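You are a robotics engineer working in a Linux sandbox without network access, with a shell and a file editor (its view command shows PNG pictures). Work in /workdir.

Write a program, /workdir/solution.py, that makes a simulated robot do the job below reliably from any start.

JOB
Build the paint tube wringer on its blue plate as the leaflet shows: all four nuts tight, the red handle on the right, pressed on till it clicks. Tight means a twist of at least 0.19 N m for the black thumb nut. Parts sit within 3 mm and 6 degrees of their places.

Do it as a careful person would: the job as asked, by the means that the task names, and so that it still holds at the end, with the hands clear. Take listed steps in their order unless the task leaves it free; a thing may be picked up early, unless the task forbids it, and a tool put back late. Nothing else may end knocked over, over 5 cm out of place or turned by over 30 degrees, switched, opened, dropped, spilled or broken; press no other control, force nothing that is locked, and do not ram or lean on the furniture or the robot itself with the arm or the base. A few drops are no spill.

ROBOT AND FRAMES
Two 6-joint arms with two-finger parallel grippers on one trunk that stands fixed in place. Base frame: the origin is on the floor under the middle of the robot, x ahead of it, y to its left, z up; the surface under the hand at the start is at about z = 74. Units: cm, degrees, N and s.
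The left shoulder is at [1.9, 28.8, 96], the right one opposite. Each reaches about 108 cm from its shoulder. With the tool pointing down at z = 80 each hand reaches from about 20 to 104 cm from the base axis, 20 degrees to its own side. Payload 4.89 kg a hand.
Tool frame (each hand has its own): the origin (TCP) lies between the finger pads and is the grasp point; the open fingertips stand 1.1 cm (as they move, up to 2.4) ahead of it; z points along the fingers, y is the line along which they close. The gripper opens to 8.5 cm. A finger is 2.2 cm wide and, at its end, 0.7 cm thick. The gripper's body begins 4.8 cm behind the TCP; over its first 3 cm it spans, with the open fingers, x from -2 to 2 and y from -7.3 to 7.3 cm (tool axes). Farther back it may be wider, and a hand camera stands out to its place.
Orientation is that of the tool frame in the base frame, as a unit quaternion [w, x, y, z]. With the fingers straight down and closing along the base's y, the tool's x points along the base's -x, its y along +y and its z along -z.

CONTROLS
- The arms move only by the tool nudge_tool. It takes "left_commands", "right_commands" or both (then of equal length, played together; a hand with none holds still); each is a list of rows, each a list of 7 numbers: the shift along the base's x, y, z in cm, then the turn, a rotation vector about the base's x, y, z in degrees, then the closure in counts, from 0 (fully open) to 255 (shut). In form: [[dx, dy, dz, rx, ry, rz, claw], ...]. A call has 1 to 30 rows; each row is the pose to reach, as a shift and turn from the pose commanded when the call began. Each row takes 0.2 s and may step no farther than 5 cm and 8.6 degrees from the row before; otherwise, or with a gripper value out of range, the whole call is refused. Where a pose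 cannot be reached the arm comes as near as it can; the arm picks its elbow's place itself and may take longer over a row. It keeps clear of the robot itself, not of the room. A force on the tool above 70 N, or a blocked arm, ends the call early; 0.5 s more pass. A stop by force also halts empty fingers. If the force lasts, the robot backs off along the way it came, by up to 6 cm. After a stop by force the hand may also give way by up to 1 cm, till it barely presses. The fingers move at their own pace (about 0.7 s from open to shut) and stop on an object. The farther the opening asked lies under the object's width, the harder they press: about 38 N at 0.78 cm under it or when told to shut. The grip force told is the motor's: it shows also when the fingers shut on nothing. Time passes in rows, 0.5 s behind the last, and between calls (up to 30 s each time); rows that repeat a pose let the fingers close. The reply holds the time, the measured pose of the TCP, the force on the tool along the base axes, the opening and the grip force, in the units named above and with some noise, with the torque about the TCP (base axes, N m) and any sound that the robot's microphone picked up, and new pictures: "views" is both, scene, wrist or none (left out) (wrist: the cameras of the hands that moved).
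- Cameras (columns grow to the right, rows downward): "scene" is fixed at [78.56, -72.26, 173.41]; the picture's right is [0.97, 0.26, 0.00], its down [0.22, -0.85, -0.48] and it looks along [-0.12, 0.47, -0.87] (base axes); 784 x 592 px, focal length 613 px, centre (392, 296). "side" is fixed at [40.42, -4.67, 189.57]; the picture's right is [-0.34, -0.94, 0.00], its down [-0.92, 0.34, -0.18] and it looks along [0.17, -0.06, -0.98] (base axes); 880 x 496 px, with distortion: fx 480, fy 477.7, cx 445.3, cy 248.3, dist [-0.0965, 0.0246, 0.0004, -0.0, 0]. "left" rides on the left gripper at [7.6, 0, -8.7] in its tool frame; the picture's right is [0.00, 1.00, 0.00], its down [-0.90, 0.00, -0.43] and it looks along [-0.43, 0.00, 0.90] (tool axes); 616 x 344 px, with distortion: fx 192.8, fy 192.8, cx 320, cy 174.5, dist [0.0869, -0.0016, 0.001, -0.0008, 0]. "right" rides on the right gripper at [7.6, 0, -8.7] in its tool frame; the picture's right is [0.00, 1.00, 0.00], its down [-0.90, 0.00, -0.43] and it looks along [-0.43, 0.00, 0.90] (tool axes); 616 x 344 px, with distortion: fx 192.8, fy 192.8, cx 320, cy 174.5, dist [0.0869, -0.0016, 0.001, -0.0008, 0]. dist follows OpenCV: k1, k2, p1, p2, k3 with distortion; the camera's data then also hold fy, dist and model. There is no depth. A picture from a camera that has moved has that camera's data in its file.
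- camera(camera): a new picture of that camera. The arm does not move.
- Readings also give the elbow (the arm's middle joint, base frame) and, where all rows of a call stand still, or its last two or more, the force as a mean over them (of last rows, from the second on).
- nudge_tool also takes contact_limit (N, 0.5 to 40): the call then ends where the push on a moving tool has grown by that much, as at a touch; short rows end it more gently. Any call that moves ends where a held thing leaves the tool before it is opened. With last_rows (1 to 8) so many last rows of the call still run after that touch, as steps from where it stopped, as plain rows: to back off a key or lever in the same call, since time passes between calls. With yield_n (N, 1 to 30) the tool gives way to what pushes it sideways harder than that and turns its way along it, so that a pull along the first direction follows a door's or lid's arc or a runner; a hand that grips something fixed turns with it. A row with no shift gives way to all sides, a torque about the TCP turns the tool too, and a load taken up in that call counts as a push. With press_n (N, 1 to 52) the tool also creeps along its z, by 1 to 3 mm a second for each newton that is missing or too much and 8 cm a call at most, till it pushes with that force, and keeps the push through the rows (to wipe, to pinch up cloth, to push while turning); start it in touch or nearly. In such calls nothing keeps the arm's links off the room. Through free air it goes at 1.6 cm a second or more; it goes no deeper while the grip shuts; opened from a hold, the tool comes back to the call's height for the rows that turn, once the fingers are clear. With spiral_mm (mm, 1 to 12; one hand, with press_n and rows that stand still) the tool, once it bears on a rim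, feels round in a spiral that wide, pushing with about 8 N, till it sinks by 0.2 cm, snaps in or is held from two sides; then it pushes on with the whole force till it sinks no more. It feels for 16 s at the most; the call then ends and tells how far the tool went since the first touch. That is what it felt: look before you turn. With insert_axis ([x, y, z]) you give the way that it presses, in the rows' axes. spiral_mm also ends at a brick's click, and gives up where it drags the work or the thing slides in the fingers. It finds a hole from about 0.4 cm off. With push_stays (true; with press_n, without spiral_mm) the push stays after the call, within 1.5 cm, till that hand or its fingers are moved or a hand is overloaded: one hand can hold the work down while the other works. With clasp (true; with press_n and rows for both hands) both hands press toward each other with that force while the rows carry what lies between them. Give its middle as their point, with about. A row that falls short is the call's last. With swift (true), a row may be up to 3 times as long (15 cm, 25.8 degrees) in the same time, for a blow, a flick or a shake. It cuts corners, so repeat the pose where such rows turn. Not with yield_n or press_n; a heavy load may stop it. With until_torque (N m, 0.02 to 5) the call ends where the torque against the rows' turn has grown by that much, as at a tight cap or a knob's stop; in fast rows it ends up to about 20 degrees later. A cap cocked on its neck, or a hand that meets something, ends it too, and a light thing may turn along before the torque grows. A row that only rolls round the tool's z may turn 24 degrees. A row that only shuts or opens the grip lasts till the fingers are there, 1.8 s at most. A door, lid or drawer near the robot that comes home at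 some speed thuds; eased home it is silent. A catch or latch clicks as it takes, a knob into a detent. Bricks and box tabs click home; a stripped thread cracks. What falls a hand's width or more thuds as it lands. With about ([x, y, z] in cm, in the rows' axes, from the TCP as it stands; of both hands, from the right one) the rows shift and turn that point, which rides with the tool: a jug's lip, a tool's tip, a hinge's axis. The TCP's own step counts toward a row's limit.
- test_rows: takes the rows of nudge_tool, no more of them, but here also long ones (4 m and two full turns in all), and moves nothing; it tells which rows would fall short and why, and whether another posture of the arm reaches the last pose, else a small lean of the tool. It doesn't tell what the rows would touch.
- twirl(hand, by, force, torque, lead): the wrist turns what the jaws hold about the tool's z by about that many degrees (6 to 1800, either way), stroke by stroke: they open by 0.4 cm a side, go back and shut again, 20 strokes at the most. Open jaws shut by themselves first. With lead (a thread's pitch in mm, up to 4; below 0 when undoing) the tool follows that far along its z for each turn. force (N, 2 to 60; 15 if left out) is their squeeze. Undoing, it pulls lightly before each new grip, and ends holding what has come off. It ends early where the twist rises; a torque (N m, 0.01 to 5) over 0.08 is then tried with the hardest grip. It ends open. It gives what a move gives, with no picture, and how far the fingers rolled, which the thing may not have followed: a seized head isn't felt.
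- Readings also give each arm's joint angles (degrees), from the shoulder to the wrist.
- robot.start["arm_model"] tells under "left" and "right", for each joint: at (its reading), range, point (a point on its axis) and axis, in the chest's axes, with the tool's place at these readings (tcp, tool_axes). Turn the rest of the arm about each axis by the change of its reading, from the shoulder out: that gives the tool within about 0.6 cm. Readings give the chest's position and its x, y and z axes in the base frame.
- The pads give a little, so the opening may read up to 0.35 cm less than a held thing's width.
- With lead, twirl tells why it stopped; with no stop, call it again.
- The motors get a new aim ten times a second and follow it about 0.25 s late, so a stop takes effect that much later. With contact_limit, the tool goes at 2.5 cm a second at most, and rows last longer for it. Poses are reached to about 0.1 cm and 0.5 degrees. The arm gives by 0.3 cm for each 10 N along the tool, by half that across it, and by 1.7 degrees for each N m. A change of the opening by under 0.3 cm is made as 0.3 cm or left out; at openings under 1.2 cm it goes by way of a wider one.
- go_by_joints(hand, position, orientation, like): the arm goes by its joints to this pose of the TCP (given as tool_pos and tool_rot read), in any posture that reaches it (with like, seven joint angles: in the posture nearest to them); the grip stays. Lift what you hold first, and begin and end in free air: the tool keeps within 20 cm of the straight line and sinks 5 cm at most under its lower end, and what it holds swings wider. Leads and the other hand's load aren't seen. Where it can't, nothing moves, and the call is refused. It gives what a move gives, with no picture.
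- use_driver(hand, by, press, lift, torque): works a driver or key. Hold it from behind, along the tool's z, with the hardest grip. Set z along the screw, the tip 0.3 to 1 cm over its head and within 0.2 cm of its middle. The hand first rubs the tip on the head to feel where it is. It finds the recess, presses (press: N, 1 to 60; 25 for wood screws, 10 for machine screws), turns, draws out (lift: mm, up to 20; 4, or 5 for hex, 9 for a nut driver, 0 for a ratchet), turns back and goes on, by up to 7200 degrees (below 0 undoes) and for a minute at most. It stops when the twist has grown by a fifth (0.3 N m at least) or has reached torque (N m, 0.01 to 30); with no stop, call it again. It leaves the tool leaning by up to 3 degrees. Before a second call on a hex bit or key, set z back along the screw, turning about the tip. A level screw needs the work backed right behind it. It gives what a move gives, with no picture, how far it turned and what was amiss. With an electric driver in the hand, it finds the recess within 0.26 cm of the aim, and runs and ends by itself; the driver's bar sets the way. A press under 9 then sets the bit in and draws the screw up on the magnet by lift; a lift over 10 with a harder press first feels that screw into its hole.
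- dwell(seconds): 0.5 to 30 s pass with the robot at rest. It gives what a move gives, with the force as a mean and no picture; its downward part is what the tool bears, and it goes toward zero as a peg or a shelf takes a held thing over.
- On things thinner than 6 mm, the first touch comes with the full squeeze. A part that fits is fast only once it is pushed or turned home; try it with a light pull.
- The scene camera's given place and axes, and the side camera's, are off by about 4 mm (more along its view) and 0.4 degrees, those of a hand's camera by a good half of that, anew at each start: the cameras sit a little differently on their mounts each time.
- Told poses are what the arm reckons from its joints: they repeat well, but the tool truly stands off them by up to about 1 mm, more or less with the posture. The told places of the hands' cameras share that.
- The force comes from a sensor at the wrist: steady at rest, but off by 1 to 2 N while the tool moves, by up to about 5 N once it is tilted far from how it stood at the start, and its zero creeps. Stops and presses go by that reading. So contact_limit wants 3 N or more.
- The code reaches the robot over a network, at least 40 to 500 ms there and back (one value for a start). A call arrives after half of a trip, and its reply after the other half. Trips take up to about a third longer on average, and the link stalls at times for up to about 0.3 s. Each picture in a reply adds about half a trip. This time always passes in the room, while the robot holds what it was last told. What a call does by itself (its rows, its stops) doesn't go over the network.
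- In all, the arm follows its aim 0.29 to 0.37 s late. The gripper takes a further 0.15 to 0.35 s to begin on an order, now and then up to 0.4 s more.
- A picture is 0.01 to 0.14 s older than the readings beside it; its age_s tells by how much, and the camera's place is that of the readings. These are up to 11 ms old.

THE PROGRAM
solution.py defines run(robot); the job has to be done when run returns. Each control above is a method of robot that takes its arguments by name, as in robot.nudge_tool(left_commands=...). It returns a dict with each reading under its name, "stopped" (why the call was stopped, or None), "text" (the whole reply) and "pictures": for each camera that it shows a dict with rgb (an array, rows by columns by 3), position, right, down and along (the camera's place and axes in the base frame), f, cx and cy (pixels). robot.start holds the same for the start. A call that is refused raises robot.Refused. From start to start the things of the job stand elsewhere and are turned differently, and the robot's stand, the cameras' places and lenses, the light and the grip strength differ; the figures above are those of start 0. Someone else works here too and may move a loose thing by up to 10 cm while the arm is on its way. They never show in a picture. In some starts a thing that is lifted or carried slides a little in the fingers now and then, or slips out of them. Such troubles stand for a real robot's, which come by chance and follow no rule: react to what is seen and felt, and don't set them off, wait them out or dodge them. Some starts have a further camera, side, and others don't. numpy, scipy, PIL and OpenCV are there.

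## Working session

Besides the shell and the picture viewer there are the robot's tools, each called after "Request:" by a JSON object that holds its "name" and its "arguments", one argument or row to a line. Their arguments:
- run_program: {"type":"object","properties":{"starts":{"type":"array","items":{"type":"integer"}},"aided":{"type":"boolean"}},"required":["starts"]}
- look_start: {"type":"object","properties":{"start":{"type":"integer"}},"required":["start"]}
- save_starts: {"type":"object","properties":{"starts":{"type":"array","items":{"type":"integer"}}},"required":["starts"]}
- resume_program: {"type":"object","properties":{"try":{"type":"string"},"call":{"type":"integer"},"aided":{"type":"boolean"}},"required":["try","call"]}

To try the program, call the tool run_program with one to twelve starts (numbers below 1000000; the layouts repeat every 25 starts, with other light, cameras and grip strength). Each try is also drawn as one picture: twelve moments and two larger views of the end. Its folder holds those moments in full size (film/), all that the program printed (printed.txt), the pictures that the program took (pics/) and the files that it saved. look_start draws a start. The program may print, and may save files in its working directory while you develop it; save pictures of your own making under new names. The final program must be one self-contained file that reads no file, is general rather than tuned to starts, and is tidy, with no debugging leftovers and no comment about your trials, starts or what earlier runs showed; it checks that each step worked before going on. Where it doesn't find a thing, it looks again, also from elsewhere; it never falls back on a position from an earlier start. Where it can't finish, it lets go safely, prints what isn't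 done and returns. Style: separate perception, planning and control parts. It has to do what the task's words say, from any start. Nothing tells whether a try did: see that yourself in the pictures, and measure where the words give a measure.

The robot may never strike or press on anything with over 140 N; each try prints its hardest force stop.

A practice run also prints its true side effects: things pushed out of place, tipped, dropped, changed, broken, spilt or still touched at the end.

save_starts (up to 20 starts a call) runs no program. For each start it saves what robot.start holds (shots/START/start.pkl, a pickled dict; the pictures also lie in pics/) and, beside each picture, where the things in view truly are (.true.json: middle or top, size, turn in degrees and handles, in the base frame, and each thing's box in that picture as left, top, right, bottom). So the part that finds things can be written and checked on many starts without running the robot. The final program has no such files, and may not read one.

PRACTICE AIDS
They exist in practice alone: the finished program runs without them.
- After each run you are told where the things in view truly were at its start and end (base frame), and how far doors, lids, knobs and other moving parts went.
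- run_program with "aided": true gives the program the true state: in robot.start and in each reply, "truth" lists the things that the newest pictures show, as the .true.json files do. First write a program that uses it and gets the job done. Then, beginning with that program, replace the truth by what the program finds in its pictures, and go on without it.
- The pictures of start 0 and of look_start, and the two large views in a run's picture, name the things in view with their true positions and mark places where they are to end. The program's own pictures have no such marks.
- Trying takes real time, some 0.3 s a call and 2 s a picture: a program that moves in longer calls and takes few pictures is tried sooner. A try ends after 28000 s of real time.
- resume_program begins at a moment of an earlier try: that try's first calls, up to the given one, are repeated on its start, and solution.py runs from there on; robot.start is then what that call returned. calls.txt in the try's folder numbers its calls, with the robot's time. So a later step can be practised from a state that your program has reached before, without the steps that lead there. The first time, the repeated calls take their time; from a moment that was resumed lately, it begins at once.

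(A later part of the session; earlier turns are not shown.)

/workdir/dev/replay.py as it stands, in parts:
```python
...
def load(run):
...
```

```bash
cd /workdir; cat src/b_parts.py
```

```text
# ======================================================================================
# The parts, the leaflet's steps and the gripper
#
# A part's frame has its origin in the part's middle and lies as in the finished wringer:
# x away from the robot, y along the rollers to the left, z up.
# ======================================================================================

TABLE = 74.0
SIDES = (-1, 1)
HALF_TURNS = [turn(180 * axis) for axis in (X, Y, Z)]

PLATE_TOP, CHEEK_TOP, STUD_TOP = 0.8, 7.1, 9.5
ROLLER_X, STUD_SPREAD, CHEEK_Y = 1.0, 2.6, 5.3
STUDS = [(ROLLER_X + a * STUD_SPREAD, b * CHEEK_Y) for a in (1, -1) for b in (1, -1)]


def plate_solid(stud_foot):
    ramp = [(-5.56, 0.7), (-5.56, 0.85), (-1.59, 3.6), (-1.03, 3.6), (-1.03, 0.7)]
    bolts = [cylinder(0.533, 2, 0.7, 1.1, (4.9 * a, 7.9 * b), 6) for a in SIDES for b in SIDES]
    studs = [cylinder(0.3, 2, stud_foot, STUD_TOP, centre) for centre in STUDS]
    return Solid([box(11.97, 17.96, (0, PLATE_TOP)), prism(ramp, 1, -3.4, 3.4)] + bolts + studs,
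                 spacing=0.2)


def board_solid():
    rails = [box((1.2 * side, 2.0 * side), (0.9, 9.6), (0.7, 1.6)) for side in SIDES]
    return Solid([box(10.0, 20.8, (0, 0.8))] + rails, spacing=0.4)


def cradle_solid():
    forks = [box((1.8 * a, 3.8 * a), (4.9 * b, 5.7 * b), (0.7, 3.0)) for a in SIDES for b in SIDES]
    return Solid([box(9.6, 12.6, (0, 0.8))] + forks, spacing=0.4)


def cheek_solid():
    posts = [box((1.02 * side, 3.8 * side), 1.6, 6.3) for side in SIDES]
    holes = [((STUD_SPREAD * a, 0, 3.15 * b), b * Z, 0.33) for a in SIDES for b in SIDES]
    return Solid(posts + [box(2.2, 1.6, (-3.15, -2.35))], holes)


def block_solid(height, groove_below, groove_above):
    core = (0.45 * groove_below - height / 2, height / 2 - 0.45 * groove_above)
    pieces = [box(1.1, 2.4, core)]
    for side in SIDES:
        pieces.append(box((0.5 * side, 0.97 * side), 2.4, height))
        pieces += [box((0.9 * side, 1.4 * side), (0.85 * end, 1.2 * end), height) for end in SIDES]
    return Solid(pieces, spacing=0.1)


def bar_solid():
    holes = [((STUD_SPREAD * a, 0, 0.5 * b), b * Z, 0.34) for a in SIDES for b in SIDES]
    return Solid([box(7.6, 1.6, 1.0)], holes)


def roller_solid(splined):
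    pieces = [cylinder(1.15, 1, -3.9, 3.9), cylinder(0.5, 1, -6.7, 6.7)]
    return Solid(pieces + [cylinder(0.42, 1, -8.4, -6.6)] * splined)


def nut_solid():
    head, boss = cylinder(1.16, 2, -0.23, 0.65, sides=48), cylinder(0.65, 2, -0.65, -0.2)
    return Solid([head, boss], [(0.65 * side * Z, side * Z, 0.28) for side in SIDES])


def handle_solid():
    """The mouth of its bore lies at y = 2.2."""
    hub = np.vstack([cylinder(0.9, 1, 0.5, 2.2), cylinder(0.4, 1, -0.4, 0.5)])
    wing = np.array([(0, -0.1), (1.48, 0.9), (2.88, 0.22), (2.87, -2.12), (1.28, -2.18),
                     (0, -1.18)])
    wings = [prism(wing * (side, 1), 2, -0.33, 0.33) for side in SIDES]
    return Solid([hub] + wings, [((0, 2.2, 0), Y, 0.42)], spacing=0.1)


@dataclass(eq=False)
class Site:
    """Where a part can be pinched: a point, the line of closing and the width there.

    The line may turn about `axis` by the angles in `rolls`.
    """

    point: tuple
    across: np.ndarray
    width: float
    axis: np.ndarray = None
    rolls: tuple = (0,)
    thin: bool = False  # whether a finger may pass over the part's edge when the line is turned
    keep_off: float = 0.0  # how far from the point the fingertips have to stay

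    def extra_depth(self, roll):
        sag = self.thin * self.width / 2 * abs(np.sin(np.radians(roll)))
        return max(sag - 0.2, 0) - self.keep_off


@dataclass(eq=False)
class Kind:
    """A kind of thing. It goes into its seat by its first site."""

    name: str
    colour: str
    solid: Solid
    symmetries: list = ()
    sites: list = ()
    round_about: np.ndarray = None
    count: int = 1
    depth: float = 0.0  # how far the fingertips reach past the first site
    stored_at: float = 0.0  # how high above the table it is kept
    mouth: float = 0.0  # how high above the table its origin is when it begins to go in
    short: float = 0.0  # how far above its seat it stops while the fingers hold it
    leans: tuple = ()  # tilts at which it can be laid down, so that it stays or rights itself
    hop: float = 0.0  # how far above the table it may be let go

    @property
    def shallowest(self):
        """The least depth at which the fingertips still hold it."""
        rounded = any(site.axis is not None for site in self.sites)
        return 0.1 if rounded else 0.35 - min(self.height(np.eye(3)), 0.8)

    def height(self, rotation):
        """How high its origin lies when it rests on a level surface, turned so."""
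        return -(self.solid.corners @ rotation[2, :3]).min()

    @cached_property
    def rests(self):
        """The ways it can lie on a table, from upright to upside down."""
        ways = [np.eye(3), *(turn(90 * axis) for axis in (X, -X, Y, -Y)), HALF_TURNS[1]]
        highest = min(3.3, 2.2 * self.height(ways[0]))
        return sorted((way for way in ways if self.height(way) <= highest), key=self.tilt)

    @cached_property
    def lays(self):
        """The ways it can be put on a table, the best first."""
        leaning = [turn(tilt * axis) for tilt in self.leans for axis in (X, -X, Y, -Y)]
        return sorted(self.rests + leaning, key=self.tilt)

    def alike(self, place):
        """The poses that look the same as this one."""
        return [place] + [place @ pose(rotation=symmetry) for symmetry in self.symmetries]

    def tilt(self, place):
        """By how much a thing turned so leans from upright."""
        ups = [twin[2, :3] for twin in self.alike(pose(rotation=place[:3, :3]))]
        if self.round_about is None:
            return min(angle_between(up, Z) for up in ups)
        wanted = angle_between(Z, self.round_about)
        return min(abs(angle_between(up, self.round_about) - wanted) for up in ups)

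    def levelled(self, place, within):
        """The pose swung onto the way of resting that it is within some degrees of, if any."""
        if self.round_about is None:
            aims = [(axis * np.sign(axis[2]), Z) for axis in place[:3, :3].T]
        else:
            axis = place[:3, :3] @ self.round_about
            aims = [(axis, unit(axis * (1, 1, 0))), (axis, Z * np.sign(axis[2]))]
        now, aim = min(aims, key=lambda pair: angle_between(*pair))
        if angle_between(now, aim) < within:
            return pose(place[:3, 3], swing(now, aim) @ place[:3, :3])
        return None


def block_sites(height):
    return [Site((0, 0, 0), Y, 2.4), Site((0, 0, 0), X, 2.8), Site((0, 0, 0), Z, height)]


PLATE = Kind("plate", "blue", plate_solid(stud_foot=0.7))
PLATE_MARKS = plate_solid(stud_foot=7.6)  # below their threads the studs mirror the plate
BOARD = Kind("board", "wood", board_solid())
CRADLE = Kind("cradle", "wood", cradle_solid(), HALF_TURNS[2:])

ALL_ROUND = range(-180, 180, 15)
ROLLER_SITES = [*(Site((0, along, 0), X, 2.3, Y, ALL_ROUND) for along in (0, -2.6, 2.6)),
                Site((0, 0, 0), Y, 7.8, keep_off=0.85)]
CHEEK_SITES = [Site((0, 0, 1.6), X, 7.6), Site((2.4, 0, 1.6), Y, 1.6), Site((2.4, 0, 0), Z, 6.3),
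               Site((2.41, 0, 0), X, 2.78), Site((2.4, 0, -1.6), Y, 1.6)]
BAR_SITES = [Site((0, 0, 0), X, 7.6)] + [Site((along, 0, 0), across, width) for along in (0, 2.6)
                                         for across, width in ((Y, 1.6), (Z, 1.0))]
NUT_SITES = [Site((0, 0, 0.2), Y, 2.4, Z, range(0, 90, 15)), Site((0, 0, 0), Z, 1.3)]
HANDLE_SITES = [Site((0, -0.9, 0), X, 5.78, Y, range(-15, 16, 3), thin=True),
                Site((0, 1.7, 0), X, 1.8, Y, ALL_ROUND), Site((2, -0.9, 0), Z, 0.66)]

CHEEK = Kind("cheek", "grey", cheek_solid(), HALF_TURNS[2:], CHEEK_SITES,
             count=2, depth=0.95, mouth=STUD_TOP + 3.15)
BRONZE = Kind("bronze block", "yellow", block_solid(1.5, False, True), HALF_TURNS[2:],
              block_sites(1.5), count=2, depth=0.5, mouth=CHEEK_TOP + 0.75)
SPACER = Kind("black spacer", "black", block_solid(2.5, True, True), HALF_TURNS,
              block_sites(2.5), count=2, depth=-0.1, mouth=CHEEK_TOP + 1.25)
WHITE = Kind("white block", "grey", block_solid(1.4, True, False), HALF_TURNS[2:],
             block_sites(1.4), count=2, mouth=CHEEK_TOP + 0.7, short=0.5)
SILVER = Kind("silver roller", "grey", roller_solid(False), HALF_TURNS[2:], ROLLER_SITES, Y,
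              depth=0.5, stored_at=1.55, mouth=CHEEK_TOP + 0.5, short=0.4)
GOLD = Kind("gold roller", "yellow", roller_solid(True), [], ROLLER_SITES, Y,
            depth=0.7, stored_at=1.55, mouth=CHEEK_TOP + 0.5)
BAR = Kind("red bar", "red", bar_solid(), HALF_TURNS, BAR_SITES,
           count=2, depth=0.3, stored_at=1.6, mouth=STUD_TOP + 0.5, hop=0.7)
NUT = Kind("thumb nut", "black", nut_solid(), [turn(90 * k * Z) for k in (1, 2, 3)], NUT_SITES, Z,
           count=4, depth=0.45, stored_at=0.3, mouth=STUD_TOP + 0.65, short=0.45,
           leans=(45,), hop=0.7)
HANDLE = Kind("red handle", "red", handle_solid(), HALF_TURNS[1:2], HANDLE_SITES,
              depth=0.6, stored_at=0.85)
PARTS = [CHEEK, BRONZE, SILVER, SPACER, GOLD, WHITE, BAR, NUT, HANDLE]


@dataclass(eq=False)
class Thing:
    kind: Kind
    place: np.ndarray
    score: float = 1.0  # how well the pictures bear it out, up to 1
    evidence: float = 0.0  # how much of them it explains, to compare its poses by

    @property
    def position(self):
        return self.place[:3, 3]

    @property
    def shape(self):
        return self.kind.solid, self.place

    @property
    def pieces(self):
        return self.kind.solid.placed(self.place)

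    def apart(self, point):
        return np.linalg.norm(self.position - point)


def leaflet_steps():
    """Each part and its seat in the plate's frame, in the leaflet's order."""
    def pair(kind, height):
        return [(kind, (ROLLER_X, side * CHEEK_Y, height)) for side in (1, -1)]

    return [*pair(CHEEK, 3.95), *pair(BRONZE, 2.35), (SILVER, (ROLLER_X, 0, 3.1)),
            *pair(SPACER, 4.35), (GOLD, (ROLLER_X, 0, 5.6)), *pair(WHITE, 6.3), *pair(BAR, 7.6),
            *[(NUT, (x, y, 8.75)) for x, y in STUDS], (HANDLE, (ROLLER_X, -9.1, 5.6))]


DOWN = np.diag([-1.0, 1.0, -1.0])
WIDEST = 8.5
CAMERA_MOUNT = pose((7.58, 0, -8.74), turn((0, -25.5, 0)) @ turn((0, 0, 90)))
WRIST = Solid([cylinder(4.3, 2, -29, -7.8, sides=8), box((3, 10), 4, (-13, -7.8)),
               box((-5.6, -3), 3.6, (-12.2, -8))], spacing=1.0)
WRIST_JOINTS = Solid([cylinder(4.5, 1, -5.5, 10, sides=8), cylinder(4.5, 0, -5.5, 19, (10, 0), 8)],
                     spacing=1.5)


def tip_ahead(opening):
    """How far the fingertips stand ahead of the TCP."""
    return np.sqrt(5.7 ** 2 - (opening / 2 - 0.55) ** 2) - 3.29


@lru_cache
def finger_solid(opening):
    """The fingers with their links, and the palm, in the tool's frame."""
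    tip = np.array([opening / 2, tip_ahead(opening)])
    knuckle, outer = circle(0.62, tip + (0.55, -5.15), 8), circle(0.62, tip + (2.55, -5.25), 8)
    outlines = [(1.1, tip + [(0, 0), (0.7, 0), (0.75, -3.75), (0, -3.75)]),
                (0.7, tip + [(0.6, -0.2), (1.12, -0.65), (1.2, -5), (0.6, -5)]),
                (1.95, np.vstack([knuckle, circle(0.7, (1.1, -8.0), 8)])),
                (1.35, np.vstack([knuckle, outer, circle(0.8, (6.9, -8.4), 8)]))]
    pieces = [prism(outline * (side, 1), 0, -half, half)
              for half, outline in outlines for side in SIDES]
    return Solid(pieces + [box(4.0, 5.0, (-9, -5.1))], spacing=0.5)


def pad_solid(opening):
    tip = tip_ahead(opening)
    return Solid([box(2.2, (side * opening / 2, side * (opening / 2 + 0.6)), (tip - 3.75, tip))
                  for side in SIDES])
```

```bash
cd /workdir; cat src/e_control.py
```

```text
# ======================================================================================
# Control
# ======================================================================================

LIGHT_TOUCH, BUMP = 5, 12
NUT_TORQUE, NUT_PITCH, NUT_RUN = 0.3, 1.0, 2200  # N m, mm, degrees from stud's end to bar
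HANDLE_BORE, HANDLE_PUSH = 1.6, 58


def claw_for(opening):
    return int(round(255 * np.clip(1 - opening / WIDEST, 0, 1)))


class Arm:
    """One arm with its gripper and camera. Every move starts from the measured pose."""

    ROWS, ROW_SHIFT, ROW_TURN = 30, 4.5, 7.8

    def __init__(self, robot, side):
        self.robot, self.side = robot, side
        self.reach = Reach(robot.start, side)
        self.mount = CAMERA_MOUNT
        self.claw = 0
        self.grasp = None
        self.taken_at = None  # the tool's pose when it took the part that it holds
        self.as_taken = None  # where the camera saw that part in the fingers then
        self.heard = []
        self.read(robot.start)

    def read(self, reply):
        w, *xyz = reply[f"{self.side}_tool_rot"]
        self.tool = pose(reply[f"{self.side}_tool_pos"], Rotation.from_quat([*xyz, w]).as_matrix())
        self.opening = reply[f"{self.side}_opening"]
        self.force = np.array(reply[f"{self.side}_ft_force"])
        self.heard += [line for line in reply["text"].splitlines() if line.startswith("heard")]
        return reply

    def call(self, control, **arguments):
        try:
            return self.read(control(**arguments))
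        except self.robot.Refused as refusal:
            raise Trouble(f"the robot refused a call ({refusal})") from refusal

    @property
    def position(self):
        return self.tool[:3, 3]

    @property
    def tip_height(self):
        return apply(self.tool, tip_ahead(self.opening) * Z)[2]

    @property
    def holding(self):
        return self.grasp is not None and abs(self.opening - self.grasp.width) < 0.4

    @property
    def load(self):
        return Thing(self.grasp.kind, self.tool @ self.grasp.held)

    def look(self):
        picture = self.play([self.tool], views="wrist")["pictures"][self.side]
        return View.from_hand(picture, self.position, self.mount, self.opening)

    def play(self, poses, **options):
        """One call whose rows are these poses."""
        rows = [[*map(float, target[:3, 3] - self.position),
                 *map(float, turn_vector(target[:3, :3] @ self.tool[:3, :3].T)), self.claw]
                for target in poses]
        reply = self.call(self.robot.nudge_tool, **{f"{self.side}_commands": rows}, **options)
        if self.grasp is not None and not self.holding:
            raise Trouble("it has slipped out of the fingers")
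        return reply

    def move(self, *targets, pace=1.0, **options):
        """Go through the poses on straight lines, in free air."""
        rows = []
        for start, end in zip((self.tool, *targets), targets):
            rows += self.reach.line(start, end, self.ROW_SHIFT * pace, self.ROW_TURN)
        rows.append(rows[-1])
        while rows:
            count = 1
            while count < min(len(rows), self.ROWS) and turn_between(self.tool, rows[count]) < 165:
                count += 1
            reply = self.play(rows[:count], **options)
            if reply["stopped"] or np.linalg.norm(self.position - rows[count - 1][:3, 3]) > 1.5:
                raise Trouble(f"the {self.side} arm fell short ({reply['stopped']})")
            rows = rows[count:]

    def creep(self, target):
        """Go slowly to a pose near other things, ready to stop at a bump."""
        self.move(target, pace=0.3, contact_limit=BUMP)

    def settle(self, target):
        """Go to the pose, and take up what is left of the arm's error."""
        for _ in range(3):
            self.creep(target)
            error = np.linalg.norm(self.position - target[:3, 3])
            if error < 0.06 and turn_between(self.tool, target) < 0.3:
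                return

    def lift(self, height):
        self.move(shifted(self.tool, height * Z), pace=0.2)

    def feel(self, shift, limit=LIGHT_TOUCH, step=0.4):
        """Go straight until the push has grown by the limit; tells whether it did."""
        count = int(np.clip(np.ceil(np.linalg.norm(shift) / step), 1, self.ROWS))
        rows = [shifted(self.tool, shift * k / count) for k in range(1, count + 1)]
        return bool(self.play(rows, contact_limit=limit)["stopped"])

    def feel_round(self, direction, push):
        """Search for the opening that the held part has just missed."""
        self.play([self.tool] * 3, press_n=push, spiral_mm=4, insert_axis=[*map(float, direction)])

    def grip(self, opening):
        if self.claw != claw_for(opening):
            self.claw = claw_for(opening)
            self.play([self.tool])

    def squeeze(self, width):
        """Grip with full force, without letting the fingers run on if nothing is there."""
        self.grip(width - 1.0)

    def let_go(self, gap=0.8):
        """Open by the gap; gives the part as it was left."""
        thing, self.grasp = self.load, None
        self.grip(self.opening + gap)
        return thing

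    def twirl(self, by, torque):
        """Screw the nut between the fingers; gives the angle, and whether the torque was met."""
        self.grasp = None
        reply = self.call(self.robot.twirl, hand=self.side, by=by, torque=torque,
                          lead=float(np.copysign(NUT_PITCH, by)))
        self.claw = claw_for(self.opening)
        return abs(reply.get("fingers rolled", 0)), "torque asked for" in (reply["stopped"] or "")


class Hands:
    """Takes the arms about the bench, one at a time, and picks parts up and sets them down."""

    def __init__(self, robot):
        self.right, self.left = Arm(robot, "right"), Arm(robot, "left")
        self.bench = None
        self.working = self.left

    def planner(self, arm):
        return Planner(self.bench, arm.reach, self.right.reach)

    def go(self, arm, goal):
        """Travel clear of all that is known, once the other arm has made room."""
        if self.working is not arm:
            self.park()
            self.working = arm
        if self.bench is None:
            return arm.move(goal)
        planner = self.planner(arm)
        up, over = planner.route(arm.tool, goal, arm.opening, arm.grasp)
        pace = 0.6 if arm.grasp else 1.0
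        if planner.lowest(goal, arm.opening, arm.grasp) > self.bench.level + STUD_TOP + 2:
            return arm.move(up, over, goal, pace=pace)
        arm.move(up, over, pace=pace)
        if np.linalg.norm(over - goal) > 0.1:
            arm.creep(goal)

    def park(self):
        self.go(self.working, PARKED[self.working.side])

    def look_from(self, arm, tools):
        views = []
        for tool in tools:
            self.go(arm, tool)
            arm.grip(WIDEST)
            views.append(arm.look())
        return views

    def withdraw(self, arm):
        arm.move(*self.planner(arm).way_back(arm.tool), pace=0.3)

    def lift_out(self, arm):
        """Lift the held part a little, drawing it aside first if something overhangs it."""
        out = self.planner(arm).way_out(arm.tool, arm.grasp)
        if out is None:
            self.bench.loose.append(arm.let_go())
            raise Trouble("it is caught under something")
        arm.move(shifted(arm.tool, 0.5 * Z), out, shifted(out, 1.5 * Z), pace=0.2)

    def pick_up(self, arm, thing, grasp, tool):
        """Take the part and lift it. A way that fails is not tried again for it."""
        self.bench.blocked.append(tool)
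        arm.grip(grasp.opening)
        self.go(arm, backed(tool))
        seen = seen_again(self.bench.unmasked([arm.look()], thing), thing)
        if seen.score < 0.25:
            raise Trouble("it is no longer where it was")
        place = seen.place @ inverse(thing.place) @ tool @ grasp.held
        thing.place, tool = seen.place, grasp.tool(place)
        arm.settle(backed(tool, 0.8 * STANDOFF))
        arm.feel(tool[:3, 3] - arm.position)
        if np.linalg.norm(tool[:3, 3] - arm.position) > 0.3:
            raise Trouble("the fingers met something on their way to it")
        grasp = grasp.closed_on(inverse(arm.tool) @ place)
        arm.squeeze(grasp.width)
        if abs(arm.opening - grasp.width) > 0.35:
            arm.grip(grasp.opening)
            raise Trouble("the fingers did not close on it as they should")
        self.bench.blocked.clear()
        self.bench.loose.remove(thing)
        arm.grasp, arm.taken_at = grasp, arm.tool
        arm.as_taken = in_fingers(arm.look(), grasp.kind, grasp.held)
        self.lift_out(arm)

    @staticmethod
    def allow_for_slide(arm):
        """Look at the held part, and correct the grasp if the part has slid down in it."""
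        slid = slide(arm.look(), arm.grasp.kind, arm.as_taken)
        if slid > 0.12:
            arm.grasp = replace(arm.grasp, held=shifted(arm.grasp.held, min(slid, 1.1) * Z))

    def set_down(self, arm):
        """Lay the held part on a bare spot of the table or, failing that, where it came from."""
        planner, grasp = self.planner(arm), arm.grasp
        for _ in range(4):
            tool = planner.set_down_pose(grasp, arm.tool, grasp.kind.lays)
            if tool is None:
                break
            self.go(arm, shifted(tool, 3 * Z))
            self.bench.floor.update([arm.look()], self.bench.things + [arm.load])
            if planner.can_leave(grasp, tool):
                return self.lower_and_leave(arm)
        self.go(arm, shifted(arm.taken_at, 3 * Z))
        self.lower_and_leave(arm)

    def lower_and_leave(self, arm):
        arm.feel(-3.6 * Z, 4, step=0.25)
        self.bench.loose.append(arm.let_go())
        self.withdraw(arm)

    def drag(self, arm, tool, shift):
        """Press lightly on a part's top with shut fingers, and draw it along."""
        arm.grip(0)
        self.go(arm, shifted(tool, 3 * Z))
        if arm.feel(-4.2 * Z, 4, step=0.2):
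            arm.play([shifted(arm.tool, -0.15 * Z)] * 2)
            arm.feel(shift, BUMP)
        arm.lift(3)


class Scout:
    """Finds the plate and the parts with the hands' cameras."""

    SURE, LESS_SURE, IN_PLACE = 0.58, 0.45, 0.36

    def __init__(self, hands):
        self.hands = hands
        self.last_seen = {}

    def survey(self, yaw):
        hands = self.hands
        return {arm: hands.look_from(arm, filter(arm.reach.allows, survey_poses(arm.side, yaw)))
                for arm in (hands.left, hands.right)}

    def set_up(self):
        """Find the plate, calibrate the cameras on it and take stock of the parts."""
        hands, left = self.hands, self.hands.left
        for yaw in (0, 60, -60):
            views = self.survey(yaw)
            if plate := self.measure_plate(views[hands.right]):
                break
        else:
            raise Trouble("the plate is not to be found")
        left.mount, _ = calibrate(views[left], rough_mount(views[left]), plate.place,
                                  (0.03, 0.03, 0.03, 0.05))
        hands.bench = Bench(plate)
        hands.bench.take_stock([view.remounted(arm.mount) for arm in views for view in views[arm]])

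    def measure_plate(self, views):
        """The plate, seen from close by and touched; None if it isn't found both ways."""
        arm = self.hands.right
        arm.mount = rough_mount(views)
        plates = spot([view.remounted(arm.mount) for view in views], [PLATE], TABLE)
        if not plates or plates[0].score < 0.4:
            return None
        plate = plates[0]
        close = best_views(views, plate) + self.hands.look_from(arm, plate_poses(plate))
        arm.mount, plate.place = calibrate_either_way(close, arm.mount, plate.place)
        error = self.touch_plate(plate) - PLATE_TOP - plate.position[2]
        if abs(error) > 0.7:
            return None
        arm.mount, plate.place = calibrate(close, arm.mount, shifted(plate.place, error * Z),
                                           (1, 1, 0.005, 3))
        return plate

    def touch_plate(self, plate):
        """The height of the plate's top, felt between the studs."""
        arm = self.hands.right
        above = hand_pose(apply(plate.place, (2, 0, 15)), 90)
        arm.move(above)
        arm.grip(0)
        try:
            arm.creep(shifted(above, (PLATE_TOP + tip_ahead(0) + 1 - 15) * Z))
            arm.feel(-2 * Z, 4, step=0.1)
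            return arm.tip_height
        finally:
            arm.move(above)

    def arms_for(self, point):
        """Both arms, the one that is better placed to work at the point first."""
        right, left = self.hands.right, self.hands.left
        near = right.reach.allows(hand_pose(point + 2 * Z), hand_pose(point + 10 * Z))
        if near or (np.linalg.norm(point - right.reach.pivot)
                    < np.linalg.norm(point - left.reach.pivot)):
            return right, left
        return left, right

    def find(self, kind):
        """A loose part of the kind, just measured. The table is searched anew while none is."""
        bench = self.hands.bench
        for yaw in (None, 0, 100, -100):
            last_chance = yaw == -100
            if last_chance:
                bench.mistaken.clear()
            if yaw is not None:
                bench.search(sum(self.survey(yaw).values(), []), kind)
            for _ in range(2 * kind.count + 2):
                if kind in self.last_seen:
                    self.look_around(self.last_seen.pop(kind), kind)
                things = [thing for thing in bench.loose if thing.kind is kind]
                if not things:
                    break
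                thing = min(things, key=lambda thing: thing.apart(bench.plate.position))
                lenient = last_chance and thing.apart(bench.plate.position) < 35
                if self.inspect(thing, self.LESS_SURE if lenient else self.SURE):
                    return thing
        raise Lost(f"no {kind.name} is to be seen")

    def look_around(self, point, kind):
        """Look for a missing part from several sides of where it was last."""
        bench, arm = self.hands.bench, self.arms_for(point)[0]
        if tools := self.hands.planner(arm).overlooks(point):
            bench.search(self.hands.look_from(arm, tools), kind)

    def inspect(self, thing, sure):
        """Measure the thing's pose from close by; tells whether it is there."""
        bench, arm = self.hands.bench, self.arms_for(thing.position)[0]
        views = self.hands.look_from(arm, self.hands.planner(arm).viewpoints(thing, arm.tool))
        found = locate(bench.unmasked(views, thing), thing) if views else replace(thing, score=0)
        if (found.score < sure or not bench.has_room_for(found)
                or (thing.kind is NUT and lacks_hole(views, found))):
            bench.mistaken.append(thing)
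            self.lose(thing, thing.position)
            return False
        thing.place, thing.score = found.place, found.score
        bench.floor.update(views, bench.things)
        return True

    def lose(self, thing, point):
        """Strike a loose part off; it will be looked for around the point first."""
        self.hands.bench.loose.remove(thing)
        self.last_seen[thing.kind] = point

    def look_into(self, seat):
        """If a part was lost over its seat, see whether it has fallen into that or part way."""
        arm, bench, last = self.hands.right, self.hands.bench, self.last_seen.get(seat.kind)
        if last is None or seat.kind is HANDLE or np.linalg.norm((last - seat.position)[:2]) > 5:
            return
        views = self.hands.look_from(arm, self.hands.planner(arm).seat_views(seat)[:2])
        found = in_column(bench.unmasked(views, seat), seat, bench.level + seat.kind.mouth)
        if found.score > self.SURE:
            del self.last_seen[seat.kind]
            if is_seated(found, seat):
                bench.fixed.append(seat)
            else:
                bench.loose.append(found)

    def sees_in_place(self, seat):
        """Whether the part shows in its seat, from where the hand is or from elsewhere."""
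        arm, bench = self.hands.right, self.hands.bench

        def shown():
            arm.grip(WIDEST)
            views = bench.unmasked([arm.look()], seat)
            found = right_way_round(views, rated(views, seat.kind, seat.place))
            return found.score > self.IN_PLACE and is_seated(found, seat)

        if shown():
            return True
        for tool in self.hands.planner(arm).seat_views(seat):
            self.hands.go(arm, tool)
            if shown():
                return True
        return False


class Builder:
    """Works through the leaflet. The right hand builds; either hand fetches."""

    ATTEMPTS = 20

    def __init__(self, robot):
        self.hands = Hands(robot)
        self.scout = Scout(self.hands)
        self.arm = self.hands.right
        self.to_do = leaflet_steps()

    @property
    def bench(self):
        return self.hands.bench

    def build(self):
        self.scout.set_up()
        while self.to_do:
            kind, seat = self.to_do[0]
            self.install(Thing(kind, self.bench.plate.place @ pose(seat)))
            self.to_do.pop(0)

    def install(self, seat):
        """Fetch a part, fit it and check it; after any trouble, carry on from what is left."""
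        for attempt in range(self.ATTEMPTS):
            try:
                if attempt:
                    self.recover()
                    self.scout.look_into(seat)
                if seat not in self.bench.fixed:
                    thing = self.scout.find(seat.kind)
                    if is_seated(thing, seat):
                        self.bench.loose.remove(thing)
                        self.bench.fixed.append(seat)
                        return
                    if self.fetch(thing):
                        self.fit(seat)
                if seat in self.bench.fixed:
                    return self.check(seat)
            except Lost:
                raise
            except Trouble as trouble:
                print(f"{seat.kind.name}: {trouble}")
        raise Trouble(f"the {seat.kind.name} could not be fitted")

    def fetch(self, thing):
        """Take a part so that it can go into its seat, or else make that possible."""
        if plan := self.hands.planner(self.arm).grasp_for_seat(thing):
            self.hands.pick_up(self.arm, thing, *plan)
            return True
        if not self.shift(thing):
            self.make_room(thing)
        return False

    def shift(self, thing):
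        """Set a part down handier; tells whether either hand could take it."""
        for arm in self.scout.arms_for(thing.position):
            if plan := self.hands.planner(arm).grasp_to_shift(thing):
                self.hands.pick_up(arm, thing, *plan)
                self.hands.set_down(arm)
                return True
        return False

    def make_room(self, thing):
        """Clear away a neighbour of a part that can't be taken, or else drag the part out."""
        self.bench.blocked.clear()
        for other in self.bench.neighbours(thing):
            if not self.scout.inspect(other, Scout.SURE) or self.shift(other):
                return
        for arm in self.scout.arms_for(thing.position):
            if plan := self.hands.planner(arm).way_to_drag(thing):
                self.hands.drag(arm, *plan)
                return self.scout.lose(thing, thing.position + plan[1] / 2)
        raise Trouble("it lies where the fingers cannot take it")

    def recover(self):
        """Come back to an empty hand in free air."""
        arm = self.hands.working
        if arm.holding:
            self.hands.lift_out(arm)
            return self.hands.set_down(arm)
        if arm.grasp is not None:
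            self.scout.last_seen[arm.grasp.kind] = arm.load.position
            arm.grasp = None
        self.hands.withdraw(arm)

    def fit(self, seat):
        kind = seat.kind
        if kind is HANDLE:
            self.press_on(seat)
        else:
            self.lower_into(seat)
        if kind is NUT:
            self.tighten(seat)
        else:
            self.arm.let_go(0.35 if kind is SILVER else 0.8)
        self.bench.fixed.append(seat)
        self.hands.withdraw(self.arm)

    def check(self, seat):
        """Make sure of a part that merely lies in its seat; nuts and handle were felt to hold."""
        if seat.kind in (NUT, HANDLE):
            return
        flush = seat.kind is not WHITE or self.press_flush(seat)
        if not (flush and self.scout.sees_in_place(seat)):
            self.bench.fixed.remove(seat)
            self.bench.loose.append(replace(seat))
            raise Trouble("it has not stayed in its seat")

    def line_up(self, seat, offset):
        """Bring the held part to an offset from its seat; gives the tool's pose at the seat."""
        arm, planner = self.arm, self.hands.planner(self.arm)
        target = planner.seat_pose(arm.grasp, seat.place, arm.tool)
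        self.hands.go(arm, shifted(target, offset + unit(offset)))
        self.hands.allow_for_slide(arm)
        target = planner.seat_pose(arm.grasp, seat.place, arm.tool)
        arm.settle(shifted(target, offset))
        return target

    def lower_into(self, seat):
        """Lower the held part by touch: lightly, then feeling round, then more firmly."""
        arm, kind = self.arm, seat.kind
        depth = self.bench.level + kind.mouth + 0.35 - seat.position[2]
        level = self.line_up(seat, depth * Z)[2, 3]
        beyond = 0 if kind is WHITE else 0.5

        def to_go():
            return arm.position[2] - level - kind.short

        arm.feel(-(to_go() + beyond) * Z)
        if to_go() > 0.35:
            arm.feel_round(-Z, 8)
        if to_go() > 0.35:
            arm.feel(-(to_go() + beyond) * Z, BUMP, step=0.2)
        if to_go() > 0.35:
            arm.lift(depth - kind.short - to_go())
            raise Trouble("it did not go down into its seat")

    def press_flush(self, seat):
        """Push a top block down with shut fingers; tells whether it is flush with its cheek."""
        arm, flush = self.arm, self.bench.level + CHEEK_TOP
        above = hand_pose((*seat.position[:2], flush + tip_ahead(0) + 1.5),
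                          180 * round(arm.reach.yaw(arm.tool) / 180))
        self.hands.go(arm, above)
        arm.grip(0)
        for push in (10, 25):
            arm.settle(above)
            arm.feel(-2.6 * Z, push, step=0.2)
            proud = arm.tip_height - flush
            self.hands.withdraw(arm)
            if proud < 0.25:
                return True
        return False

    def tighten(self, seat):
        """Run the nut down till it meets the torque twice; take it off if it binds or spins."""
        arm, grasp = self.arm, self.arm.grasp
        rolled, met = arm.twirl(360, NUT_TORQUE)
        for _ in range(6):
            self.reach_round_nut(seat, NUT_RUN - rolled)
            angle, met_again = arm.twirl(120 if met else 1800, NUT_TORQUE)
            rolled, stuck, met = rolled + angle, met and met_again, met_again
            if stuck:
                break
        if stuck and rolled > 0.75 * NUT_RUN:
            return
        for _ in range(5):
            arm.twirl(-1800, 2 * NUT_TORQUE)
            if arm.opening < grasp.width + 0.4:
                arm.grasp = grasp
                arm.squeeze(grasp.width)
                break
        raise Trouble("it did not run down its stud")

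    def reach_round_nut(self, seat, still_to_turn):
        """Set the open fingers over the whole height of the nut's head."""
        arm, width = self.arm, NUT.sites[0].width
        if arm.opening < width + 0.6:
            self.hands.withdraw(arm)
            arm.grip(width + 1.2)
        height = max(still_to_turn, 0) / 360 * NUT_PITCH / 10 + tip_ahead(width) - 0.2
        arm.settle(hand_pose(seat.position + height * Z, arm.reach.yaw(arm.tool)))

    def press_on(self, seat):
        """Push the handle onto the gold roller's shaft until it clicks; centre the roller again."""
        arm, along = self.arm, seat.place[:3, 1]
        home = self.line_up(seat, -(HANDLE_BORE + 0.5) * along)[:3, 3]
        rest = arm.force

        def clicked():
            return any("snap" in sound or "click" in sound for sound in arm.heard)

        def push():
            return (rest - arm.force) @ along

        def to_go():
            return (home - arm.position) @ along

        arm.heard.clear()
        arm.feel((HANDLE_BORE + 0.9) * along, 18, step=0.12)
        if to_go() > 0.5:
            arm.feel_round(along, 15)
        for _ in range(15):
            if clicked() or push() > HANDLE_PUSH or not -1 < to_go() < 0.5:
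                break
            arm.play([shifted(arm.tool, 0.25 * along)] * 2)
        if not clicked():
            arm.move(shifted(arm.tool, (to_go() - HANDLE_BORE - 2.5) * along), pace=0.2)
            raise Trouble("it did not click onto the shaft")
        for _ in range(2):
            arm.play([shifted(arm.tool, -0.035 * push() * along)] * 2)
        for _ in range(3):
            if abs(to_go()) < 0.06 or arm.feel(to_go() * along, 4, step=0.1):
                break

    def finish(self):
        """Leave both hands empty and clear of the work."""
        for _ in range(3):
            try:
                if self.to_do and self.bench is not None:
                    self.recover()
                return self.hands.park()
            except Trouble as trouble:
                print(f"Clearing the hands: {trouble}")


def run(robot):
    builder = Builder(robot)
    try:
        builder.build()
        print("The wringer is built.")
    except Trouble as trouble:
        print(f"Stopped: {trouble}. Not done:", ", ".join(kind.name for kind, _ in builder.to_do))
    finally:
        builder.finish()
```

```bash
cd /workdir; cat dev/log.py; cat dev/replay.py; python - <<'E'
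import pickle,numpy as np
np.set_printoptions(precision=2,suppress=True)
s=pickle.load(open('shots/0/start.pkl','rb'))
m=s['arm_model']['right']
for k,v in m.items(): print(k, np.array(v))
print(s['chest position'], s['right_elbow'])
E
```

```text
# ---- development logging (not part of the program) ----
import gzip, pickle, sys, time, traceback
np.set_printoptions(precision=2, suppress=True, linewidth=200)
_T = open('trace.txt', 'w'); _V = []; _S = dict(n=0, t=0, truth=None)
def _p6(T): return np.r_[T[:3, 3], turn_vector(T[:3, :3])].round(2)
def _note(*a): print(*a, file=_T, flush=True)
def _stack():
    f, out = sys._getframe(2), []
    while f and f.f_code.co_name not in ('run', '_run'):
        if not f.f_code.co_name.startswith(('_', '<')) and f.f_code.co_name not in ('play', 'read', 'build', 'install', 'call'): out.append(f.f_code.co_name)
        f = f.f_back
    return '>'.join(out[::-1])
_read = Arm.read
def _r(self, reply):
    _read(self, reply)
    if reply is not self.robot.start:
        _S['n'] += 1; _S['t'] = reply['time']
        if reply.get('truth'): _S['truth'] = reply['truth']
        extra = [l[:110] for l in reply['text'].split('\n') if l and not l.startswith(('left_', 'right_', 'time', 'chest', 'truth', 'right joints', 'left joints'))]
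        _note('#%d %.0fs %s %s' % (_S['n'], reply['time'], self.side[0], _stack()), self.tool[:3, 3].round(2), 'yaw%.0f ln%.0f' % (self.reach.yaw(self.tool), lean(self.tool)), 'F', self.force, 'w', self.opening, extra or '')
    return reply
Arm.read = _r
_look = Arm.look
def _l(self):
    v = _look(self); pic = dict(v.picture); pic['rgb'] = cv2.imencode('.png', pic['rgb'])[1]
    _V.append(dict(n=_S['n'], tag=_stack(), side=self.side, pic=pic, pos=self.position.copy(), opening=self.opening, mount=self.mount,
                   held=None if self.grasp is None else (self.grasp.kind.name, self.grasp.held), truth=_S['truth'],
                   bench=_B[0].bench and [[(t.kind.name, t.place.copy(), t.score) for t in l] for l in (_B[0].bench.fixed, _B[0].bench.loose)] + [(_B[0].bench.floor.cells, _B[0].bench.floor.large, _B[0].bench.floor.heights.astype(np.float16))]))
    return v
Arm.look = _l
_B = []
_init = Hands.__init__
def _i(self, robot): _init(self, robot); _B.append(self)
Hands.__init__ = _i
_NAMES = {CHEEK: 'wringer cheek', BRONZE: 'bronze', SPACER: 'black spacer', WHITE: 'white', SILVER: 'silver', GOLD: 'gold', BAR: 'red bridge', NUT: 'black thumb', HANDLE: 'red wind'}
def _true(kind, p):
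    c = [t for t in _S['truth'] or [] if t['name'].startswith(_NAMES.get(kind, '?'))]
    if not c: return ''
    t = min(c, key=lambda t: np.linalg.norm(t['centre'] - p))
    return 'TRUE-%s tilt %s' % (np.array(t['centre']) - p, t['tilt'])
def _show(x):
    if isinstance(x, Thing): return '%s %s tilt%.0f sc%.2f ev%.0f %s' % (x.kind.name, _p6(x.place), x.kind.tilt(x.place), x.score, x.evidence, _true(x.kind, x.position))
    if isinstance(x, Grasp): return 'Grasp(%s w%.1f o%.1f seat%d)' % (_p6(x.held), x.width, x.opening, x.fit_for_seat)
    if isinstance(x, np.ndarray) and x.shape == (4, 4): return str(_p6(x))
    if isinstance(x, (list, tuple)): return '[' + ', '.join(map(_show, x)) + ']'
    if isinstance(x, View): return 'view'
    return repr(x)[:80]
def _wrap(owner, name, after=None):
    f = owner[name] if isinstance(owner, dict) else getattr(owner, name)
    def _w(*a, **k):
        t = time.process_time(); r = f(*a, **k)
        _note('   =', name, after(r, *a) if after else _show(r), 'cpu%.1f' % (time.process_time() - t)); return r
    owner.__setitem__(name, _w) if isinstance(owner, dict) else setattr(owner, name, _w)
for _n in ('locate', 'seen_again', 'calibrate', 'in_column'): _wrap(globals(), _n)
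_wrap(globals(), 'in_fingers', lambda r, v, k, h: '%s d%s r%s hits%.2f %s' % (k.name, r[:3, 3] - h[:3, 3], turn_vector(r[:3, :3] @ h[:3, :3].T), edge_hits([v], k.solid, v.tool @ r).mean(), _true(k, (v.tool @ r)[:3, 3])))
for _n in ('way_to_drag', 'grasp_for_seat', 'grasp_to_shift', 'set_down_pose', 'seat_pose'): _wrap(Planner, _n)
_wrap(Scout, 'sees_in_place'); _wrap(globals(), 'slide'); _wrap(Builder, 'press_flush'); _wrap(globals(), 'lacks_hole')
_rated = rated
def rated(*a):
    r = _rated(*a)
    if sys._getframe(1).f_code.co_name == 'shown': _note('   = shown', _show(r))
    return r
_wrap(Builder, 'lower_into', lambda r, b, s: 'load-seat %s' % (b.arm.load.position - s.position))
_wrap(Scout, 'touch_plate')
for _n in ('take_stock', 'search'): _wrap(Bench, _n, lambda r, b, *a: ''.join('\n      ' + _show(t) for t in (b.things if len(a) == 1 else [t for t in b.loose if t.kind is a[1]])))
_ti = Trouble.__init__
def _t(self, *a): _ti(self, *a); _note('   ! TROUBLE', *a)
Trouble.__init__ = _t
_run = run
def run(robot):
    try: _run(robot)
    except Exception: _note(traceback.format_exc()); raise
    finally: pickle.dump(_V, gzip.open('views.pkl', 'wb', 1)); print('calls', _S['n'], 'time', _S['t'], 'cpu %.0f' % time.process_time())
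import sys; sys.path.insert(0,'/workdir/dev')
from tools import *
import gzip
K={k.name:k for k in PARTS+[BOARD,PLATE,CRADLE]}
START=pickle.load(open('/workdir/shots/0/start.pkl','rb'))
def load(run):
    f=glob.glob(f'/workdir/runs/{run}*/views.pkl')[0] if '/' not in run else run
    out=[]
    for d in pickle.load(gzip.open(f) if open(f,'rb').read(2)==b'\x1f\x8b' else open(f,'rb')):
        pic=dict(d['pic']); pic['rgb']=cv2.imdecode(pic['rgb'],1)
        v=View.from_hand(pic,d['pos'],d['mount'],d['opening']); v.__dict__.update({k:d[k] for k in d if k not in('pic','opening')}); out.append(v)
    final={v.side:v.mount for v in out}
    for v in out: v.camera=v.tool@final[v.side]
    return out
def bench_at(vs,n):
    v=[v for v in vs if v.n<=n][-1]
    a,b=[[Thing(K[k],p,sc) for k,p,sc in l] for l in v.bench[:2]]
    B=Bench(a[0]); B.fixed,B.loose=a,b
    if len(v.bench)>2:
        B.floor.cells,B.floor.large,h=v.bench[2]; B.floor.heights=h.astype(float)
    else:
        first=[u for u in vs if u.bench][0]
        B.floor.update([u for u in vs if 'survey' in u.tag and not u.bench],[Thing(K[k],p) for l in first.bench[:2] for k,p,_ in l])
        B.floor.update([u for u in vs if u.n<=n][-2:],B.things)
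    return B
def planners(B): return {k:Planner(B,Reach(START,k),Reach(START,'right')) for k in ('right','left')}
def floor_im(B,k=3):
    F=B.floor; pal=np.array([(120,200,120),(60,120,190),(0,0,255),(200,200,200),(60,60,60)],np.uint8)
    a=pal[F.cells]; b=cv2.applyColorMap(np.clip(F.heights*20,0,255).astype(np.uint8),cv2.COLORMAP_JET)
    ims=[cv2.resize(x,None,fx=k,fy=k,interpolation=cv2.INTER_NEAREST) for x in (a,b)]
    for im in ims:
        for t in B.things:
            c=((np.vstack(t.pieces)[:,:2]-F.CORNER)/F.CELL+.5)*k
            cv2.polylines(im,[cv2.convexHull(c[:,::-1].astype(np.int32))],True,(255,255,255) if im is ims[1] else (0,0,0))
    return [x[::-1,::-1].copy() for x in ims]
at [-15.12 -16.65   0.   111.07  94.52  90.18 -15.12]
range [[-170.  170.]
 [ -95.  112.]
 [   0.    0.]
 [   2.  164.]
 [ -66.  273.]
 [-170.  170.]
 [-175.  175.]]
point [[  6.   -42.     0.  ]
 [  9.6  -28.68   0.  ]
 [  9.6  -28.68   0.  ]
 [ -5.57 -38.15  40.72]
 [ 32.16 -48.34  37.7 ]
 [ 35.47 -36.08  37.7 ]
 [ 45.13 -38.72  27.71]]
axis [[ 0.    0.    1.  ]
 [ 0.26  0.97  0.  ]
 [ 0.    0.    0.  ]
 [ 0.26  0.97  0.  ]
 [-0.26 -0.97  0.  ]
 [-0.97  0.26 -0.  ]
 [ 0.   -0.   -1.  ]]
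slides [False False False False False False False]
tcp [ 45.14 -38.77  13.51]
tool_axes [[-1. -0. -0.]
 [-0.  1. -0.]
 [ 0. -0. -1.]]
[-0.01, -0.0, 96.02] [-5.61, -38.11, 136.71]
```

```bash
cd /workdir; sed -n '/^class Floor/,$p' src/c_perception.py
```

```text
class Floor:
    """A map of the table top: where it is bare, and how high unknown things may stand on it.

    Large things, such as the leaflet and the wall, are taken to rise steeply from their foot.
    """

    CELL, CORNER, SHAPE = 0.5, np.array([35, -85]), np.array([180, 290])
    BARE, WOOD, FOREIGN, COVERED, UNSEEN = range(5)

    def __init__(self, level):
        self.level = level
        corners = np.moveaxis(np.indices(self.SHAPE), 0, -1) * self.CELL + self.CORNER
        self.points = np.insert(corners, 2, level, axis=-1)
        self.cells = np.full(self.SHAPE, self.UNSEEN, np.uint8)
        self.large, self.heights = np.zeros(self.SHAPE, bool), np.zeros(self.SHAPE)

    def update(self, views, things):
        seen = np.min([self._cells_in(view, things) for view in views], axis=0)
        settled = self.large | (self.cells == self.BARE)
        kept = (seen == self.UNSEEN) | (seen == self.COVERED) & settled
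        self.cells = np.where(kept, self.cells, seen)
        foreign = self.cells == self.FOREIGN
        dense = cv2.blur(foreign + 0.5 * (self.cells == self.WOOD), (41, 13)) > 0.8
        large = ~opened(~foreign, (7, 21)) & (cv2.dilate(np.uint8(dense), np.ones((13, 41))) > 0)
        self.large = opened(large, (1, 11)) & (np.cumsum(self.cells == self.BARE, axis=0) > 40)
        widened = cv2.dilate(np.uint8(self.large), np.ones((1, 5)))
        self.heights = np.max([0.8 * opened(self.cells == self.WOOD, (3, 3)),
                               3.5 * opened(foreign & ~self.large, (3, 3)),
                               2.4 * self.CELL * np.cumsum(widened, axis=0)], axis=0)

    def _cells_in(self, view, things):
        known, _ = view.outline([piece for thing in things for piece in thing.pieces])
        known = cv2.dilate(known, np.ones((7, 7))) > 0
        picture = np.select([view.colours["table"] > 0.5, known, view.colours["wood"] > 0.5],
                            [self.BARE, self.COVERED, self.WOOD], self.FOREIGN).astype(np.uint8)
        pixels = view.project(self.points)
        shown = view.shows(pixels) & (unit(self.points - view.eye)[..., 2] < -0.4)
        return np.where(shown, sample(picture, pixels, cv2.INTER_NEAREST), self.UNSEEN)

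    def at(self, layer, points):
        index = np.clip(np.round((points[..., :2] - self.CORNER) / self.CELL), 0, self.SHAPE - 1)
        return layer[tuple(np.moveaxis(index.astype(int), -1, 0))]


def opened(mask, size):
    """The mask without its specks."""
    return cv2.morphologyEx(mask.astype(np.uint8), cv2.MORPH_OPEN, np.ones(size)) > 0


class Bench:
    """All that is known to stand on the table."""

    def __init__(self, plate):
        self.plate, self.level = plate, plate.position[2]
        self.fixed, self.loose, self.mistaken = [plate], [], []
        self.blocked = []  # tool poses on the way to which the hand met something
        self.floor = Floor(self.level)

    @property
    def things(self):
        return self.fixed + self.loose

    @property
    def headroom(self):
        """A height that clears every loose part, wherever it may have been put meanwhile."""
        tops = [piece[:, 2].max() for thing in self.loose for piece in thing.pieces]
        return max(tops + [self.level + 4]) + 1.2

    def missing(self, kind):
        return kind.count - sum(thing.kind is kind for thing in self.things)

    def take_stock(self, views):
        """Enter the board, the parts and the rollers' cradle."""
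        self.floor.update(views, self.fixed)
        self.fixed += [board for board in spot(views, [BOARD], self.level) if board.score > 0.5][:1]
        self.admit(spot(views, PARTS, self.level))
        rollers = [thing for thing in self.loose if thing.kind in (SILVER, GOLD)]
        if len(rollers) == 2 and abs(rollers[0].apart(rollers[1].position) - 5.7) < 0.7:
            x, y, _ = (rollers[0].position + rollers[1].position) / 2
            self.fixed.append(Thing(CRADLE, pose((x, y, self.level), rollers[0].place[:3, :3])))
        self.floor.update(views, self.things)

    def search(self, views, kind):
        """Enter parts of a kind that are missing, however they lie, also on top of the work."""
        def over_plate(point):
            return np.linalg.norm((point - self.plate.position)[:2]) < 10

        self.admit(spot(views, [kind], self.level, tumbled=True)
                   + spot(views, [kind], self.level + 5, over_plate, tumbled=True))
        self.floor.update(views, self.things)

    def admit(self, sighted):
        """Enter the likeliest of the sighted parts, as far as such parts are missing."""
        for thing in sorted(sighted, key=self.promise, reverse=True):
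            known = any(other.kind.solid.distance(apply(inverse(other.place), thing.position)) < 0.1
                        or alike(thing, other, 1.2, 180) for other in self.things + self.mistaken)
            if self.missing(thing.kind) > 0 and self.promise(thing) > 0.25 and not known:
                self.loose.append(thing)

    def promise(self, thing):
        """A sighting's score, less for one far off or on the leaflet."""
        around = thing.position[:2] + circle(2.5, sides=8)
        odd = thing.apart(self.plate.position) > 50 or self.floor.at(self.floor.large, around).any()
        return thing.score - 0.3 * odd

    def has_room_for(self, thing):
        """Whether the thing could lie so without cutting deep into what is fixed."""
        points = apply(thing.place, thing.kind.solid.probes)
        return all(other.kind.solid.gap(apply(inverse(other.place), points), 1) > -0.45
                   for other in self.fixed)

    def others(self, thing):
        return [other for other in self.things if other is not thing]

    def neighbours(self, thing):
        """The loose things that may be in the way of taking this one, the nearest first."""
        gaps = {other: other.apart(thing.position) - other.kind.solid.radius
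                for other in self.loose if other is not thing}
        return sorted((other for other in gaps if gaps[other] < thing.kind.solid.radius + 4),
                      key=gaps.get)

    def unmasked(self, views, thing):
        """The views without what hides the thing in them."""
        return [view.behind(self.others(thing), thing.position[2] + 0.3) for view in views]

    def clearance(self, shapes, without=None, far=2.0):
        """How near the shapes come to the table or to anything on it (`far` at most)."""
        least = far
        for solid, place in shapes:
            points = apply(place, solid.probes)
            ground = self.level + self.floor.at(self.floor.heights, points)
            least = min(least, (points[:, 2] - ground).min() + 0.15)
            low, high = points.min(0) - far, points.max(0) + far
            for thing in self.others(without):
                other = thing.kind.solid
                if thing.apart(np.clip(thing.position, low, high)) < other.radius:
                    local = inverse(thing.place) @ place
                    least = min(least, other.gap(apply(local, solid.probes), far),
                                solid.gap(apply(inverse(local), other.probes), far))
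        return least

    def free_spots(self):
        """A grid of points on the table, and how much bare room there is around each."""
        free = (self.floor.heights == 0) & (self.floor.cells < Floor.COVERED)
        free = (~opened(~free, (2, 2))).astype(np.uint8)
        for thing in self.things:
            cells = (np.vstack(thing.pieces)[:, :2] - Floor.CORNER) / Floor.CELL
            cv2.fillConvexPoly(free, cv2.convexHull(cells[:, ::-1].astype(np.int32)), 0)
        room = cv2.distanceTransform(free, cv2.DIST_L2, 5) * Floor.CELL
        return self.floor.points[::4, ::4].reshape(-1, 3), room[::4, ::4].ravel()
```

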